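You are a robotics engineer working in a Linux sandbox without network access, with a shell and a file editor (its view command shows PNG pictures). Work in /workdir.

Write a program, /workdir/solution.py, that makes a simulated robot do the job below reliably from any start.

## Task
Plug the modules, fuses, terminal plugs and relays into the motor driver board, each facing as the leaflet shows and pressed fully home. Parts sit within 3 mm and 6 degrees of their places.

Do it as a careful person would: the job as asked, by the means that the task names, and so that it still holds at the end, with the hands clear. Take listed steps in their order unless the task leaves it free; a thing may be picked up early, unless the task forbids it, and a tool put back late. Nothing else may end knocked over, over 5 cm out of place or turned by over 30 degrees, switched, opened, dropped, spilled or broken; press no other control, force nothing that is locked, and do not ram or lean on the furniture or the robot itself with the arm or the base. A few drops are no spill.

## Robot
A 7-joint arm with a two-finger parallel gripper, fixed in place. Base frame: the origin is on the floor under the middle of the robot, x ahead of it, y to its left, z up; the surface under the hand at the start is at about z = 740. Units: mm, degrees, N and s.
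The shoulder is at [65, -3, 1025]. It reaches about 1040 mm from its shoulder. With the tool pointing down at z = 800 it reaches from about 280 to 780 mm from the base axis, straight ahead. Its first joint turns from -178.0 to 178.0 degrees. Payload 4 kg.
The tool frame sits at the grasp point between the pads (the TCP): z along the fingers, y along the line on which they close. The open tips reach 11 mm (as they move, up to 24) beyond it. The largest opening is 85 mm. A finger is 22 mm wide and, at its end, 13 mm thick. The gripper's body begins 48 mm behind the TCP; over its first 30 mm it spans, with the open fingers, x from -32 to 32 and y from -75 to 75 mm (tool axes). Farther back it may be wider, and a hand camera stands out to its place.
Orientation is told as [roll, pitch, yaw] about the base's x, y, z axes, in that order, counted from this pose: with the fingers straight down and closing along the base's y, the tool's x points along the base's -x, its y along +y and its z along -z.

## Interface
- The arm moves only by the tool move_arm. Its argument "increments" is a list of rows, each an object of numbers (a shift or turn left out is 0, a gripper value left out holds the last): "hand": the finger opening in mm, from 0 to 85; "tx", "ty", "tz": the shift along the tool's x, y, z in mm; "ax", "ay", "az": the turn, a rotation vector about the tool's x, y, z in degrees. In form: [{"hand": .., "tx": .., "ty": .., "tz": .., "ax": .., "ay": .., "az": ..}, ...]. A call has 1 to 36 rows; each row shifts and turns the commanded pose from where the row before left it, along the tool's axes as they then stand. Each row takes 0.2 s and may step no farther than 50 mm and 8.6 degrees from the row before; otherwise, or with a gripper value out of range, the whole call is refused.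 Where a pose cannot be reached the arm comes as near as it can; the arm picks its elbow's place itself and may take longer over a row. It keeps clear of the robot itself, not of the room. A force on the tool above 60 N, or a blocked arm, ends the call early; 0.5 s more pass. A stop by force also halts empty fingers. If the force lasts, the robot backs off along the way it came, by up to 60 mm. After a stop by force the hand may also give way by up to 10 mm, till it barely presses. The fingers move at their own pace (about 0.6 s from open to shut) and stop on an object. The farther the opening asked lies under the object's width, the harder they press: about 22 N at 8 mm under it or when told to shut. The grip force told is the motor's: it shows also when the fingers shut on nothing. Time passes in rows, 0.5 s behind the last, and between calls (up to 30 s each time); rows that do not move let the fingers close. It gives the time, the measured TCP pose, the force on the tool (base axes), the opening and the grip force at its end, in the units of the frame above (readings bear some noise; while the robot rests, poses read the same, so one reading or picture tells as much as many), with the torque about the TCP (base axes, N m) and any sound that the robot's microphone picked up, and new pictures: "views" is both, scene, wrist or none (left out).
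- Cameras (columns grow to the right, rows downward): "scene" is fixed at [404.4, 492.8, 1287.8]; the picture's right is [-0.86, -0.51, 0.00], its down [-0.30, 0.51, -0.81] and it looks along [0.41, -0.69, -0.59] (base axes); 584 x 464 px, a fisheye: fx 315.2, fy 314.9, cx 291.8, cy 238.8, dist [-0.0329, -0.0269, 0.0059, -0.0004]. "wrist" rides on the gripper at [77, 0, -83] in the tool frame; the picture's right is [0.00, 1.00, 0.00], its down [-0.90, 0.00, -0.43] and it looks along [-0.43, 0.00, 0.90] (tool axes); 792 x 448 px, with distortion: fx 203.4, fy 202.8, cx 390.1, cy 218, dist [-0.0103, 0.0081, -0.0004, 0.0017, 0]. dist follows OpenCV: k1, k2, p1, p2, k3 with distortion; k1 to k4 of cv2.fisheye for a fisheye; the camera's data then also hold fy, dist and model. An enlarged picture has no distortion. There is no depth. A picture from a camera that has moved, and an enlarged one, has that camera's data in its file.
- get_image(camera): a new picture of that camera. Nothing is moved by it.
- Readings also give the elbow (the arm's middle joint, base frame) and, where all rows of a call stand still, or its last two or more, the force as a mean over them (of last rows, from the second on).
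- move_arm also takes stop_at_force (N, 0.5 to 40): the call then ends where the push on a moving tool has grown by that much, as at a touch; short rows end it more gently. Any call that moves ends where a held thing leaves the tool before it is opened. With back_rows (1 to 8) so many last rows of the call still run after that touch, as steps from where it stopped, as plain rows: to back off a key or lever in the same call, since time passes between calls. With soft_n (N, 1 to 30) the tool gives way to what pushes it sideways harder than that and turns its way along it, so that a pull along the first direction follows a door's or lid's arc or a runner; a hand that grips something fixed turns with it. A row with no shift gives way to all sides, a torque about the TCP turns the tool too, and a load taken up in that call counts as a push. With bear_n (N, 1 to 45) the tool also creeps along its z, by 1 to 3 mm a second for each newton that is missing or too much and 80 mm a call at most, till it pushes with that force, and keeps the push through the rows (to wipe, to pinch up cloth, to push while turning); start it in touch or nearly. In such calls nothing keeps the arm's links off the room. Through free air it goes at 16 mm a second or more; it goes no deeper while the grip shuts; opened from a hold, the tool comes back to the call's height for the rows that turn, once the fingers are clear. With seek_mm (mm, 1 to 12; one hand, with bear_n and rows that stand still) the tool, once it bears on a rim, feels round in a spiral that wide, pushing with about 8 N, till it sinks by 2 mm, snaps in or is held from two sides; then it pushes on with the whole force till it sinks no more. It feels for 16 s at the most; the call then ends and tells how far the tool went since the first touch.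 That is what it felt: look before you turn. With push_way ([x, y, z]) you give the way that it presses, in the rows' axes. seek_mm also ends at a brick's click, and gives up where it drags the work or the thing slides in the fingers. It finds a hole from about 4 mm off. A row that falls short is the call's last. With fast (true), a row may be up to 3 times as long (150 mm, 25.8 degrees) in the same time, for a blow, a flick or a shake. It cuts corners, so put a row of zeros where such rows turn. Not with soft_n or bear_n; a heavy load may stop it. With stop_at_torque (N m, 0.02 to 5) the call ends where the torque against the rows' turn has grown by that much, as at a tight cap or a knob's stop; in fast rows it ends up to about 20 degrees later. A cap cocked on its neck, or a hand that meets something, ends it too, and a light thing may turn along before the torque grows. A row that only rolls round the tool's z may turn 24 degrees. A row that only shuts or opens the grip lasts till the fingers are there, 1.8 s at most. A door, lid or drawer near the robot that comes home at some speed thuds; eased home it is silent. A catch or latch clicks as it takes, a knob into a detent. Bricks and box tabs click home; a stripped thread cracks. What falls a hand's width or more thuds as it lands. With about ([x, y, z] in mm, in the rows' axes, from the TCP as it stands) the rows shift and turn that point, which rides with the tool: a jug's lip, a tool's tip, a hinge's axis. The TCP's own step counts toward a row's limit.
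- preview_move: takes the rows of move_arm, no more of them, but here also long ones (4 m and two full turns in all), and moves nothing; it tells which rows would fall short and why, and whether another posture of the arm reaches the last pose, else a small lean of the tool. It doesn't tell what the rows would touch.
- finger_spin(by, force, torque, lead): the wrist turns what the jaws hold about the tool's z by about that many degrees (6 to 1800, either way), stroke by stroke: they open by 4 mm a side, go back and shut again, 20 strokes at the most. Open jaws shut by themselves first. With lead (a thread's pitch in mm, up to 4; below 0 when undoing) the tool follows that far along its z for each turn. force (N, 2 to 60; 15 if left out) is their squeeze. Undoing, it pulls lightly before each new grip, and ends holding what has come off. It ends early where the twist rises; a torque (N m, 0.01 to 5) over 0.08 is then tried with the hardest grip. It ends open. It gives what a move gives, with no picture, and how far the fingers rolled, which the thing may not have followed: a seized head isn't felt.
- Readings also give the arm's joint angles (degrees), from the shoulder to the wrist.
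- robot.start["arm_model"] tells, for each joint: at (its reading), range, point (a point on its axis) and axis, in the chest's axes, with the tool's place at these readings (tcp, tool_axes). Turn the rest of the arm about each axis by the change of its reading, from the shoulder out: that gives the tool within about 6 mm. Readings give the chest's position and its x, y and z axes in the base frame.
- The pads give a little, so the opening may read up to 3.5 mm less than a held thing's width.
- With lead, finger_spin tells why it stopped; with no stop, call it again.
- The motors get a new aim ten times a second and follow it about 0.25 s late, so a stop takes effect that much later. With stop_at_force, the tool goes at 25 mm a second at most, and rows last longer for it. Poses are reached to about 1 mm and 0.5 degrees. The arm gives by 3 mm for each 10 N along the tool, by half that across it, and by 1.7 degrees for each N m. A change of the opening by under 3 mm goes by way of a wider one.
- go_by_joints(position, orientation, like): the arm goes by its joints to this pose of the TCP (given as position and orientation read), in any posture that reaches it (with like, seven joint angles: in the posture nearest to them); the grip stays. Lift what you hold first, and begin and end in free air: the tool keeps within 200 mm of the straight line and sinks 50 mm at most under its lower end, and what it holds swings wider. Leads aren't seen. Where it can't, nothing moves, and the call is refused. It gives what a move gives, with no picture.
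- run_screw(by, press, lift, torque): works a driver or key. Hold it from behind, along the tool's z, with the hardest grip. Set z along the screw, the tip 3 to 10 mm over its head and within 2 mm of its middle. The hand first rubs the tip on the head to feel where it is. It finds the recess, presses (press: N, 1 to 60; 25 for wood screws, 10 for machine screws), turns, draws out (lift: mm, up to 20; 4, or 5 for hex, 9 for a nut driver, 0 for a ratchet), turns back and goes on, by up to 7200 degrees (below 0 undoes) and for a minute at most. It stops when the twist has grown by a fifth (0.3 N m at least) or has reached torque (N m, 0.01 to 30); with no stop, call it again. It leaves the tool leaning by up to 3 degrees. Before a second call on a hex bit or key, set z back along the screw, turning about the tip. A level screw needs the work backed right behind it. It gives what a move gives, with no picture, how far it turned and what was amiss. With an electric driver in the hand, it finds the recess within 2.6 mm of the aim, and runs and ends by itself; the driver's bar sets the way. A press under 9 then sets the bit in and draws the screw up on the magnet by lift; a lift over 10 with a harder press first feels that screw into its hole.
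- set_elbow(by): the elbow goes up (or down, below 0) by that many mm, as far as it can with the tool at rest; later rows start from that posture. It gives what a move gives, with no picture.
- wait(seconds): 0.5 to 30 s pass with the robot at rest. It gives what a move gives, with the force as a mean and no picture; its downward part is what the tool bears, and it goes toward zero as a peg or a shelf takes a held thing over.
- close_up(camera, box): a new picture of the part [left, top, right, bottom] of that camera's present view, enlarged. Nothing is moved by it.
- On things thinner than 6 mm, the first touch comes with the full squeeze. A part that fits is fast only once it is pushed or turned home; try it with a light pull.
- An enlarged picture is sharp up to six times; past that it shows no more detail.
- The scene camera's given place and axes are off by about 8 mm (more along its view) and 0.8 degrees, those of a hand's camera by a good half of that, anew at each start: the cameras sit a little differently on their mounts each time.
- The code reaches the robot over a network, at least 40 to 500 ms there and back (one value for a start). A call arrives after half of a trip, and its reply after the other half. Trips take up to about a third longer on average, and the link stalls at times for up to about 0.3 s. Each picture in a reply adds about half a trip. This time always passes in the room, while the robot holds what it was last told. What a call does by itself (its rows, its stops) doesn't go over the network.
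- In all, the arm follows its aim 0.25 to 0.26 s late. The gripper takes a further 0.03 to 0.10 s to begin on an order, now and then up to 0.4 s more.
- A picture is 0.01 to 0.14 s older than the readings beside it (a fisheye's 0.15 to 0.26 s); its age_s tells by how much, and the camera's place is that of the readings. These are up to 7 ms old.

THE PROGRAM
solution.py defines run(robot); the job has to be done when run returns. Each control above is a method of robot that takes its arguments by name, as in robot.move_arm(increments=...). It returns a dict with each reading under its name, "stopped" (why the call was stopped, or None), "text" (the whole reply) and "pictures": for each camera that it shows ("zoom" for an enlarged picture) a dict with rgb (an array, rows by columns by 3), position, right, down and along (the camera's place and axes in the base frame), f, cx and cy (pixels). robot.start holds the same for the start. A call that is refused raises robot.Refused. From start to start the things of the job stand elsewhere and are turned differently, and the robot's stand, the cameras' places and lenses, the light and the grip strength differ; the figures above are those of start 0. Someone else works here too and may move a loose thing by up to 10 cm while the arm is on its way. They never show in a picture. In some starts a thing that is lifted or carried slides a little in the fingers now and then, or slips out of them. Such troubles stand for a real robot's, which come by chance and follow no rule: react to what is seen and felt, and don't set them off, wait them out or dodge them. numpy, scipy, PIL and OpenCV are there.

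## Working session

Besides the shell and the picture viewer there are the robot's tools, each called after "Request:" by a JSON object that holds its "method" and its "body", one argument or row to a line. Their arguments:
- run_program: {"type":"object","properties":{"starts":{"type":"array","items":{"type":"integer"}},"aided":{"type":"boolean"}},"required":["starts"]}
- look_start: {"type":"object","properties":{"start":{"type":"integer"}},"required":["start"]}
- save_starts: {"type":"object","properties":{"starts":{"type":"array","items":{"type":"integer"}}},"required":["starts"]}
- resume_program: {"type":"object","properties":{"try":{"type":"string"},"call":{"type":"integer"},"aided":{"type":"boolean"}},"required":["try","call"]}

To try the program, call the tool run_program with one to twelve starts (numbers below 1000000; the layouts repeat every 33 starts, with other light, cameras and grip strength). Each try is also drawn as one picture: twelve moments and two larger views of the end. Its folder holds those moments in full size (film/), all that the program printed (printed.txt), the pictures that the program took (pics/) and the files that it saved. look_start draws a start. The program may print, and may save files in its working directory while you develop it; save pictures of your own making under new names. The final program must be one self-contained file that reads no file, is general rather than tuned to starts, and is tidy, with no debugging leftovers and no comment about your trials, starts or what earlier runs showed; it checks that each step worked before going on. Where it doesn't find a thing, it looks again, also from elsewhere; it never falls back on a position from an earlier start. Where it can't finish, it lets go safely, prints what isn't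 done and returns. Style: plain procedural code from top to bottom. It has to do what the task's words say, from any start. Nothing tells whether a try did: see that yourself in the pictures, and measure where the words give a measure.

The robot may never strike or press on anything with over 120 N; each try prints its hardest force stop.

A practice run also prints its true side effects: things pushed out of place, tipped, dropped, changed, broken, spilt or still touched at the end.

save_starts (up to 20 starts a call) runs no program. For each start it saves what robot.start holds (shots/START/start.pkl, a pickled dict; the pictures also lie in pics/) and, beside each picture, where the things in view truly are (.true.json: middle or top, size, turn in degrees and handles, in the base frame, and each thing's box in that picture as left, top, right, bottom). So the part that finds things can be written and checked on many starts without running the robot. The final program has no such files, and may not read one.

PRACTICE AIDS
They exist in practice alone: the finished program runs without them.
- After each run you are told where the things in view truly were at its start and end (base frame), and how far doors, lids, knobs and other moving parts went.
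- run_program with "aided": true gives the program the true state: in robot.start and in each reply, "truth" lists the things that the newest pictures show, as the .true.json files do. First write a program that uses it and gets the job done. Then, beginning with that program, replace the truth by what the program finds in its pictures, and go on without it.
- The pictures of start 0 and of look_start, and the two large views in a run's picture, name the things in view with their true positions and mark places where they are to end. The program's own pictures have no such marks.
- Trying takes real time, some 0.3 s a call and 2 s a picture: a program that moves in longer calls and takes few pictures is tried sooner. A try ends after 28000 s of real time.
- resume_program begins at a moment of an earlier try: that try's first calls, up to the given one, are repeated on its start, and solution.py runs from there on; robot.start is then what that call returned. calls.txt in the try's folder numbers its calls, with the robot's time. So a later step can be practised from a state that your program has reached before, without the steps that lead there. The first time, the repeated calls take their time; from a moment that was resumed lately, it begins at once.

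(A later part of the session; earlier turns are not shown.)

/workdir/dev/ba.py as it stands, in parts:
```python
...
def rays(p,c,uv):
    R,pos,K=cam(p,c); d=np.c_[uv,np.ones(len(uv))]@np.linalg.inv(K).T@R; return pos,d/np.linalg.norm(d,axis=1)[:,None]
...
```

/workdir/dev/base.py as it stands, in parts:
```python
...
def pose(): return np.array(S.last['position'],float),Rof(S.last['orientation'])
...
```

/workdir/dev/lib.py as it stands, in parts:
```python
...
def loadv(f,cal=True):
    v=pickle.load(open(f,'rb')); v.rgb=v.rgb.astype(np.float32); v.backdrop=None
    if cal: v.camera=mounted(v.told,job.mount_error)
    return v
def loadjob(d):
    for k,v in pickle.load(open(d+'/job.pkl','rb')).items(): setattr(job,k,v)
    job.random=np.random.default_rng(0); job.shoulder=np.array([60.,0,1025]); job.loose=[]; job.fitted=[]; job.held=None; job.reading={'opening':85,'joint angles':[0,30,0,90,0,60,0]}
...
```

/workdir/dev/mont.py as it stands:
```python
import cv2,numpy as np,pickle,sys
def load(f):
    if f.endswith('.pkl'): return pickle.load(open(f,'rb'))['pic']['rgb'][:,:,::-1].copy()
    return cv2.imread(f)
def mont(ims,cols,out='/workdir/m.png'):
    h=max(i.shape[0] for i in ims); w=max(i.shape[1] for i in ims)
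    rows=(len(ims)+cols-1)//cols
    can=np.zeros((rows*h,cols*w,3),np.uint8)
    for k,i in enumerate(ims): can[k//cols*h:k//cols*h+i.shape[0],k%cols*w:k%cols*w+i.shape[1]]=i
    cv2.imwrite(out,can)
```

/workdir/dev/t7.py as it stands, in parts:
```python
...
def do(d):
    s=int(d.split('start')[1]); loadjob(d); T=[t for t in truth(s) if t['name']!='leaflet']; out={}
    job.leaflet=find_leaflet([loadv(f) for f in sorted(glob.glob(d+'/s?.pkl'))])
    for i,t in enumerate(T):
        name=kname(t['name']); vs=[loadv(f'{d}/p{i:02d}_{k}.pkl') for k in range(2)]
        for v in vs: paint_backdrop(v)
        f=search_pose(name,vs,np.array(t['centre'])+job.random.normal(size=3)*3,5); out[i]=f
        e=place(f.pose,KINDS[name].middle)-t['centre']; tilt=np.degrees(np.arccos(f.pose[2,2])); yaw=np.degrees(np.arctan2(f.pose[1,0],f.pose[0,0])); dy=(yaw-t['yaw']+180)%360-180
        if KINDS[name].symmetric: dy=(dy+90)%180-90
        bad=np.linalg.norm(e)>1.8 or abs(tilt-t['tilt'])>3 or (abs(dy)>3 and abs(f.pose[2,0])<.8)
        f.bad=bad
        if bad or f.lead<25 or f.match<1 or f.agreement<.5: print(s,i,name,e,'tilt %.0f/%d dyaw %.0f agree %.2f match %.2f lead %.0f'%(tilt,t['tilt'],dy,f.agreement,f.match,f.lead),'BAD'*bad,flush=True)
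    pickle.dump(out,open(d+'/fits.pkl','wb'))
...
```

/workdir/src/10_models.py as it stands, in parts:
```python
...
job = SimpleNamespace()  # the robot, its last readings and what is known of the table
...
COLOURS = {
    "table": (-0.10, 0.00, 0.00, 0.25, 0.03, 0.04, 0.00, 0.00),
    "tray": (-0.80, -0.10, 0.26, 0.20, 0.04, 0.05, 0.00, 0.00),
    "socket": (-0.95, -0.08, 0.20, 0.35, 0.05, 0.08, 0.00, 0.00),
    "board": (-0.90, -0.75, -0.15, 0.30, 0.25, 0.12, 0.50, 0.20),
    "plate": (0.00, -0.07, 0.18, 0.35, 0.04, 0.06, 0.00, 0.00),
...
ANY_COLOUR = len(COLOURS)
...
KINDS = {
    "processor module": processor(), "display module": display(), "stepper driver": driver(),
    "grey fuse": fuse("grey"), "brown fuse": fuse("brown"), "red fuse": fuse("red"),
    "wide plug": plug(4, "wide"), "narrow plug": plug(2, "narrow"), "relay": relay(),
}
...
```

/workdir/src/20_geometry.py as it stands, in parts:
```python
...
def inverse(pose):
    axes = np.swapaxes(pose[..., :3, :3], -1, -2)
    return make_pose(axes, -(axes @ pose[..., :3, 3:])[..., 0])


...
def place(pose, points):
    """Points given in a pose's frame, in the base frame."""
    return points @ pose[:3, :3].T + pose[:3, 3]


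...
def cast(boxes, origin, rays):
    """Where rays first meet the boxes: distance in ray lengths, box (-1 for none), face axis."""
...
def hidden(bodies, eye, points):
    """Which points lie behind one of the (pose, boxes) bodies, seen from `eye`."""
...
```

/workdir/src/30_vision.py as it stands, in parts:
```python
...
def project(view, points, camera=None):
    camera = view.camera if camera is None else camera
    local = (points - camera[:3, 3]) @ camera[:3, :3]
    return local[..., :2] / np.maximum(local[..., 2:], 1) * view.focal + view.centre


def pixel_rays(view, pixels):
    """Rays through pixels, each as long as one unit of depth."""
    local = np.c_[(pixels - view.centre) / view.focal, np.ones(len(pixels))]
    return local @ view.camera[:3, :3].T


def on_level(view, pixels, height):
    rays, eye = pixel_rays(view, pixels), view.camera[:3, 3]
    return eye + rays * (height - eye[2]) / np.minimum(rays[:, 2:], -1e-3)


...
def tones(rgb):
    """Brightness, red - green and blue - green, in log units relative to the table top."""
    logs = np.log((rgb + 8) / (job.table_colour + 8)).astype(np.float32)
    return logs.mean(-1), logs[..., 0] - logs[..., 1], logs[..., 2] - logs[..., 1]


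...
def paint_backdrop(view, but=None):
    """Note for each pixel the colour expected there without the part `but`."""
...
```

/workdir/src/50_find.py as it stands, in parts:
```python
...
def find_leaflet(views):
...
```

```bash
cd /workdir; export OMP_NUM_THREADS=1; sed -i "s/'BAD'\*bad/'BAD'*int(bad)/" dev/t7.py; time python3 dev/t7.py
```

```text
4 7 wide plug [-0.37  0.24 -0.71] tilt 94/90 dyaw 1 agree 0.75 match 2.65 lead 165 BAD
0 12 brown fuse [-0.05 -1.06 -0.28] tilt 88/87 dyaw 1 agree 0.69 match 0.94 lead 107 
1 9 display module [  7.68 -11.41  -3.82] tilt 172/0 dyaw -176 agree 0.19 match 2.28 lead 10 BAD
10 9 display module [-1.11 -0.38 -0.62] tilt 179/180 dyaw -180 agree 0.76 match 2.73 lead 4 BAD
12 9 display module [ 0.11 -0.44 -0.51] tilt 180/180 dyaw 0 agree 0.76 match 2.80 lead 1 
11 13 brown fuse [ 1.   -0.38 -0.61] tilt 89/87 dyaw -0 agree 0.60 match 0.70 lead 165 
11 14 grey fuse [ 0.75 -0.36 -0.45] tilt 115/114 dyaw 0 agree 0.87 match 0.62 lead 82 
12 14 grey fuse [ 0.27 -0.29 -0.58] tilt 76/68 dyaw 0 agree 0.68 match 2.07 lead 130 BAD
14 6 wide plug [ 1.03 -0.36 -1.49] tilt 1/0 dyaw -0 agree 0.71 match 2.13 lead 174 BAD
17 0 relay [-0.28 -1.19 -0.71] tilt 89/90 dyaw -178 agree 0.49 match 1.44 lead 17 
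17 8 display module [-0.06 -1.21 -0.84] tilt 179/180 dyaw -179 agree 0.84 match 2.89 lead 2 BAD
17 12 brown fuse [-1.01 -1.31 -0.87] tilt 86/87 dyaw 0 agree 0.83 match 2.53 lead 90 BAD
19 9 display module [-0.89 -0.78 -0.92] tilt 180/180 dyaw 0 agree 0.90 match 2.88 lead 2 
2 9 display module [ 4.16 -7.31 -1.96] tilt 176/0 dyaw 0 agree 0.40 match 2.08 lead 156 BAD
2 10 processor module [-1.13 -0.24 -0.8 ] tilt 7/0 dyaw -1 agree 0.63 match 2.34 lead 498 BAD
2 13 brown fuse [ 0.32  0.03 -0.31] tilt 84/87 dyaw 0 agree 0.74 match 0.97 lead 92 
5 9 display module [-0.74  1.49 -0.69] tilt 1/0 dyaw -180 agree 0.63 match 0.93 lead 11 BAD
7 6 wide plug [-0.07  0.48 -0.8 ] tilt 87/90 dyaw -1 agree 0.60 match 2.56 lead 163 BAD
9 3 stepper driver [-0.65  0.29 -0.92] tilt 5/0 dyaw -0 agree 0.66 match 1.84 lead 144 BAD
real	1m57.449s
user	3m6.638s
sys	0m29.737s
```

```bash
cd /workdir; export OMP_NUM_THREADS=1
cat > dev/learn.py <<'E'
from lib import *
S={c:[] for c in COLOURS}; names=list(COLOURS)
for di,d in enumerate(sorted(glob.glob('runs/01[12]_*'))):
    loadjob(d); F=pickle.load(open(d+'/fits.pkl','rb'))
    job.loose=[SimpleNamespace(name=f.name,pose=f.pose) for f in F.values()]
    sv=[loadv(f) for f in sorted(glob.glob(d+'/s?.pkl'))]; job.leaflet=find_leaflet(sv)
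    for i,f in F.items():
        if f.agreement<.5: continue
        kind=KINDS[f.name]
        for k in range(2):
            v=loadv(f'{d}/p{i:02d}_{k}.pkl'); paint_backdrop(v,job.loose[i]); tone=np.stack(tones(v.rgb),-1)
            px=np.mgrid[0:447:2,0:792:2][::-1].reshape(2,-1).T; c=project(v,place(f.pose,kind.middle)); near=np.linalg.norm(px-c,axis=1)<190
            eye=v.camera[:3,3]; rays=pixel_rays(v,px[near]); dep,pc,_=cast(kind.boxes,place(inverse(f.pose),eye),rays@f.pose[:3,:3])
            lab=np.full(len(px),99); l=np.where(pc>=0,kind.colours[pc],99); h=pc>=0; h[h]=hidden(v.blockers,eye,eye+rays[h]*dep[h,None]); l[h]=98; lab[near]=l; lab=lab.reshape(224,396).astype(np.uint8)
            t2=tone[::2,::2]; bd=v.backdrop[::2,::2]; free=cv2.erode((lab==99).astype(np.uint8),np.ones((7,7)))>0
            for c in np.unique(lab[lab<90]):
                m=(lab==c) if names[c]=='gold' else cv2.erode((lab==c).astype(np.uint8),np.ones((2,2) if names[c] in('white','steel') else (3,3)))>0
                x=t2[m]
                if len(x)>5: S[names[c]].append((f.name,di,x[job.random.integers(len(x),size=min(len(x),200))]))
            for c in np.unique(bd[bd<ANY_COLOUR]):
                m=free&(cv2.erode((bd==c).astype(np.uint8),np.ones((7,7)))>0)&near.reshape(224,396); x=t2[m]
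                if len(x)>100: S[names[c]].append(('bd',di,x[job.random.integers(len(x),size=min(len(x)//5,200))]))
    for v in sv+[loadv(f'{d}/b{i}.pkl') for i in range(5)]:
        paint_backdrop(v); tone=np.stack(tones(v.rgb),-1)
        px=np.mgrid[0:447,0:792][::-1].reshape(2,-1).T; P=place(inverse(job.board),on_level(v,px,740)); ok=((abs(P[:,0])<500)&(P[:,1]>-300)&(P[:,1]<300)).reshape(447,792)
        for c in np.unique(v.backdrop[v.backdrop<ANY_COLOUR]):
            x=tone[ok&(cv2.erode((v.backdrop==c).astype(np.uint8),np.ones((5,5)))>0)]
            if len(x)>100 and names[c] not in('green','steel'): S[names[c]].append(('sv',di,x[job.random.integers(len(x),size=min(len(x)//5,200))]))
pickle.dump(S,open('dev/colours.pkl','wb'))
E
time python3 dev/learn.py
cat > dev/learn2.py <<'E'
from lib import *
S=pickle.load(open('dev/colours.pkl','rb')); ims=[]
for c,L in S.items():
    X=np.vstack([l[2] for l in L]); w=np.ones(len(X)); A=np.c_[np.ones(len(X)),X[:,0]]
    for it in range(20):
        m=np.average(X,0,w); Y=X-m; sl=(w*Y[:,0])@Y[:,1:]/((w*Y[:,0])@Y[:,0]); R=np.c_[Y[:,0],Y[:,1:]-Y[:,:1]*sl]; sd=np.sqrt((w@R**2)/len(X)); d=((R/sd)**2).sum(1); w=9/(6+d)
    print('    "%s": (%s),'%(c,', '.join('%.2f'%v for v in m)+', '+', '.join('%.3f'%v for v in sd)+', '+', '.join('%.2f'%v for v in sl)),len(X),{k:np.median(np.vstack([l[2] for l in L if l[0]==k]),0).round(2).tolist() for k in {l[0] for l in L}})
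    im=np.full((260,520,3),255,np.uint8); cols=np.random.default_rng(1).integers(0,220,(20,3))
    for l in L:
        for j in (1,2):
            x=((l[2][:,0]+2.2)*80).clip(0,259).astype(int)+260*(j-1); y=(130-(l[2][:,j]-m[j])*200).clip(0,259).astype(int); im[y,x]=cols[l[1]]
    cv2.putText(im,c,(5,20),0,.6,(0,0,0)); im[:,259]=0; im[-1]=0; im[:,-1]=0; ims.append(im)
mont(ims,3)
E
python3 dev/learn2.py
```

```text
    "table": (-0.05, -0.00, 0.00, 0.148, 0.009, 0.010, -0.04, 0.04), 109595 {'bd': [-0.07000000029802322, -0.0, 0.0], 'sv': [-0.019999999552965164, -0.0, 0.0]}
    "tray": (-0.78, -0.09, 0.19, 0.174, 0.013, 0.015, -0.02, 0.04), 52599 {'bd': [-0.7900000214576721, -0.07999999821186066, 0.1899999976158142], 'sv': [-0.7900000214576721, -0.09000000357627869, 0.20000000298023224]}
    "socket": (-1.03, -0.08, 0.17, 0.304, 0.028, 0.024, 0.00, 0.05), 44580 {'bd': [-1.090000033378601, -0.07000000029802322, 0.17000000178813934], 'sv': [-1.0199999809265137, -0.07999999821186066, 0.17000000178813934]}
    "board": (-0.85, -0.69, -0.13, 0.255, 0.114, 0.034, 0.64, 0.26), 41928 {'bd': [-0.8999999761581421, -0.7099999785423279, -0.15000000596046448], 'sv': [-0.8799999952316284, -0.6800000071525574, -0.14000000059604645]}
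    "plate": (-0.17, -0.09, 0.16, 0.286, 0.026, 0.018, 0.01, 0.08), 43765 {'bd': [-0.28999999165534973, -0.10000000149011612, 0.15000000596046448], 'sv': [-0.2199999988079071, -0.09000000357627869, 0.1599999964237213]}
    "black": (-1.28, -0.03, 0.08, 0.381, 0.030, 0.064, -0.06, 0.12), 31094 {'processor module': [-0.9399999976158142, -0.05999999865889549, 0.1599999964237213], 'stepper driver': [-1.4600000381469727, -0.019999999552965164, 0.09000000357627869], 'display module': [-1.190000057220459, -0.05000000074505806, 0.15000000596046448], 'narrow plug': [-1.3300000429153442, -0.019999999552965164, -0.0], 'wide plug': [-1.4900000095367432, -0.029999999329447746, -0.019999999552965164], 'relay': [-1.4800000190734863, -0.009999999776482582, 0.03999999910593033]}
    "white": (0.29, -0.06, 0.12, 0.185, 0.010, 0.017, -0.04, 0.07), 26894 {'processor module': [0.2199999988079071, -0.05999999865889549, 0.12999999523162842], 'relay': [0.3799999952316284, -0.05999999865889549, 0.11999999731779099], 'display module': [0.20000000298023224, -0.05999999865889549, 0.11999999731779099], 'stepper driver': [0.05999999865889549, -0.05000000074505806, 0.12999999523162842]}
    "orange": (-0.65, 0.43, -0.70, 0.317, 0.047, 0.218, -0.10, 0.28), 16400 {'relay': [-0.6399999856948853, 0.4399999976158142, -0.6800000071525574]}
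    "brown": (-0.44, 0.28, -0.40, 0.285, 0.040, 0.109, -0.10, 0.24), 5600 {'brown fuse': [-0.3799999952316284, 0.28999999165534973, -0.41999998688697815]}
    "red": (-0.61, 0.95, 0.07, 0.300, 0.179, 0.032, -0.44, 0.15), 8581 {'red fuse': [-0.6800000071525574, 1.0299999713897705, 0.05999999865889549], 'processor module': [-0.6200000047683716, 0.8399999737739563, 0.07999999821186066]}
    "grey": (-0.20, -0.08, 0.18, 0.308, 0.011, 0.017, -0.04, 0.07), 10513 {'processor module': [-0.36000001430511475, -0.07000000029802322, 0.17000000178813934], 'grey fuse': [-0.1899999976158142, -0.07999999821186066, 0.18000000715255737]}
    "purple": (-1.05, 0.46, 0.97, 0.448, 0.138, 0.232, -0.14, -0.16), 15600 {'stepper driver': [-1.0399999618530273, 0.46000000834465027, 0.9900000095367432]}
    "green": (-0.64, -0.69, -0.32, 0.328, 0.107, 0.041, -0.05, 0.14), 21200 {'narrow plug': [-0.5899999737739563, -0.6200000047683716, -0.3199999928474426], 'wide plug': [-0.5899999737739563, -0.699999988079071, -0.33000001311302185]}
    "gold": (-1.05, 0.14, -0.35, 0.417, 0.056, 0.196, -0.07, 0.04), 15309 {'stepper driver': [-1.0, 0.14000000059604645, -0.3499999940395355], 'display module': [-1.3300000429153442, 0.15000000596046448, -0.28999999165534973], 'processor module': [-1.0499999523162842, 0.14000000059604645, -0.3499999940395355]}
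    "steel": (-0.10, -0.06, 0.12, 0.425, 0.048, 0.040, -0.04, 0.08), 27606 {'red fuse': [-0.10000000149011612, -0.05000000074505806, 0.12999999523162842], 'brown fuse': [0.07000000029802322, -0.05000000074505806, 0.12999999523162842], 'bd': [-0.550000011920929, -0.10000000149011612, 0.15000000596046448], 'narrow plug': [-0.3400000035762787, -0.10999999940395355, 0.10000000149011612], 'wide plug': [-0.41999998688697815, -0.10000000149011612, 0.09000000357627869], 'relay': [-0.7099999785423279, -0.03999999910593033, 0.09000000357627869], 'grey fuse': [-0.12999999523162842, -0.05000000074505806, 0.10999999940395355]}
real	1m2.343s
user	0m53.541s
sys	0m4.856s
```

View /workdir/m.png

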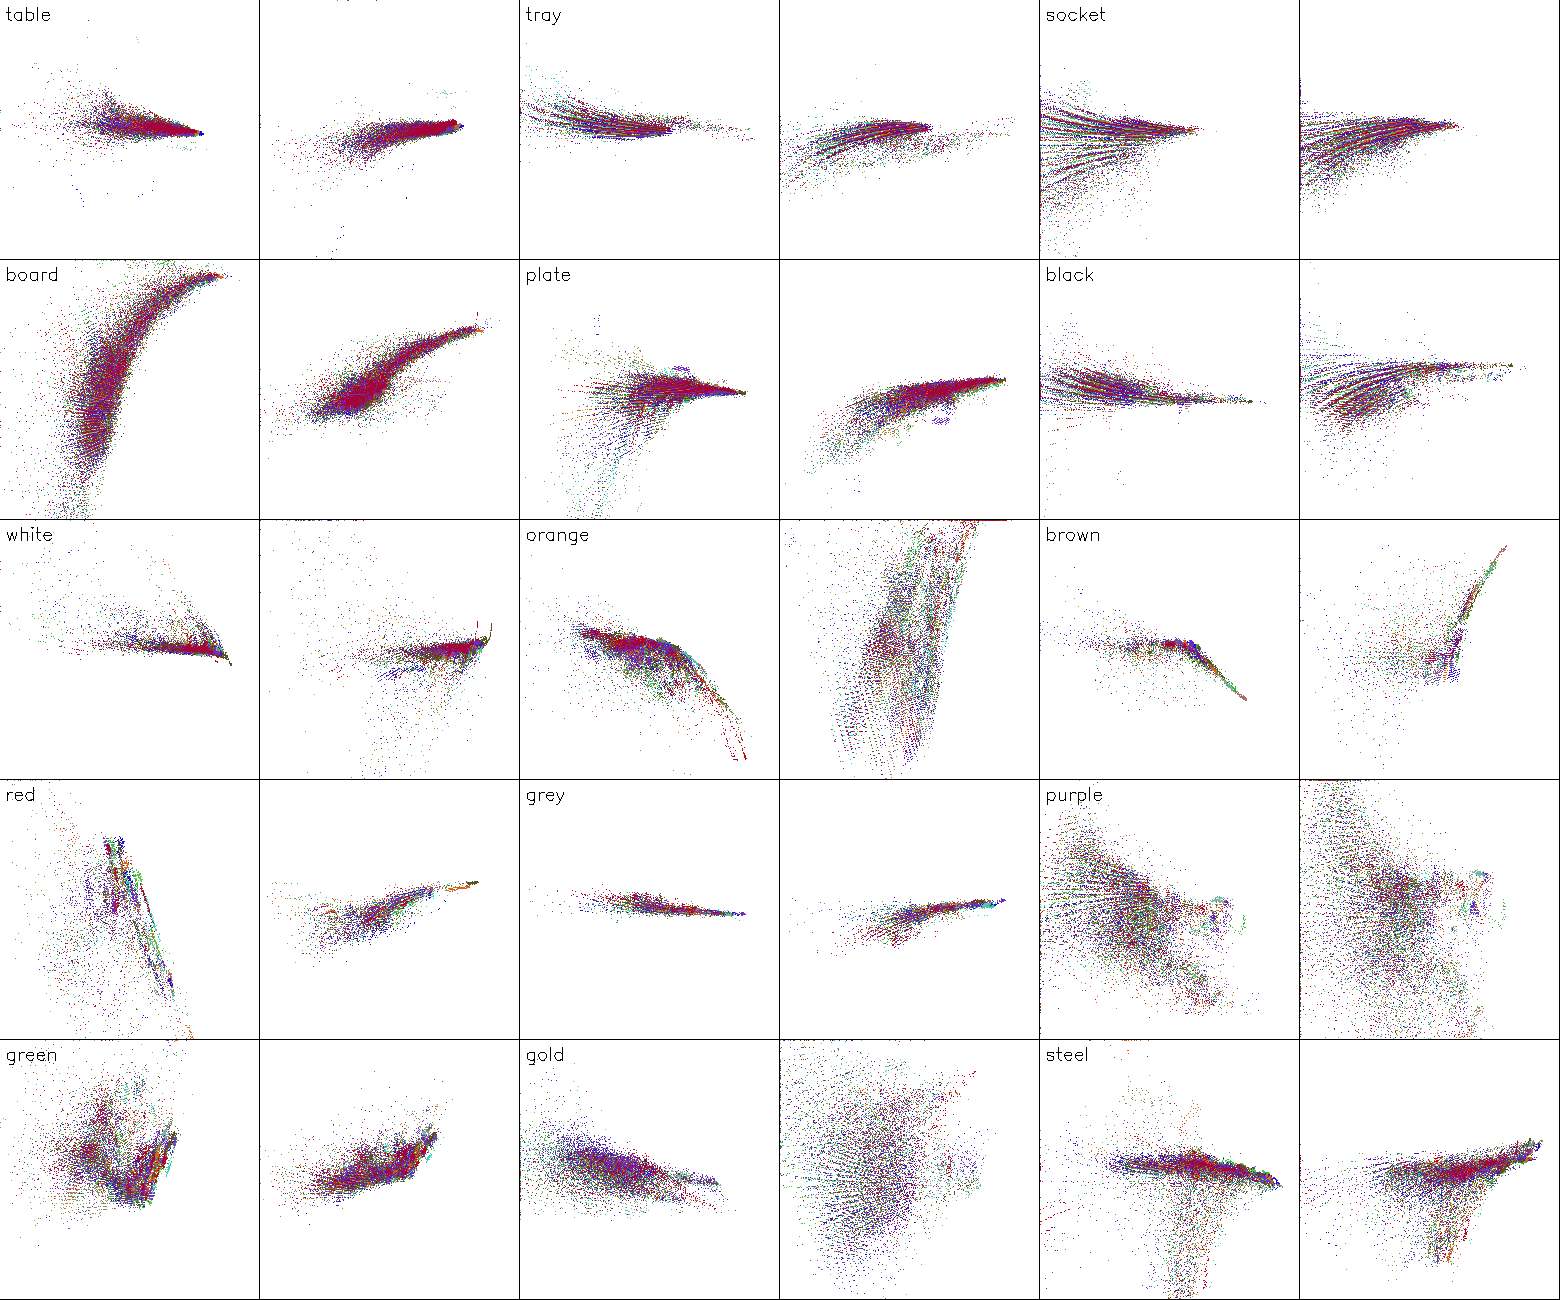

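```bash
cd /workdir; ls; ls src dev; wc -l src/*.py
```

```text
__pycache__
dev
m.png
m2.png
m3.png
pics
runs
shots
solution.py
src
start0
dev:
ba.py
base.py
build.sh
cal3.pkl
cal3b.pkl
colours.pkl
fit.py
fitboard.py
fitparts.py
fittray.py
geo2.py
geo3.py
geo4.py
kin.py
leaf.py
learn.py
learn2.py
lib.py
mont.py
mos.py
mos2.py
t1.py
t2.py
t3.py
t4.py
t5.py
t6.py
t7.py
x1.py
x2.py
x_common.py
x_truth.py

src:
10_models.py
20_geometry.py
30_vision.py
40_motion.py
50_find.py
  216 src/10_models.py
  227 src/20_geometry.py
  412 src/30_vision.py
  173 src/40_motion.py
  315 src/50_find.py
 1343 total
```

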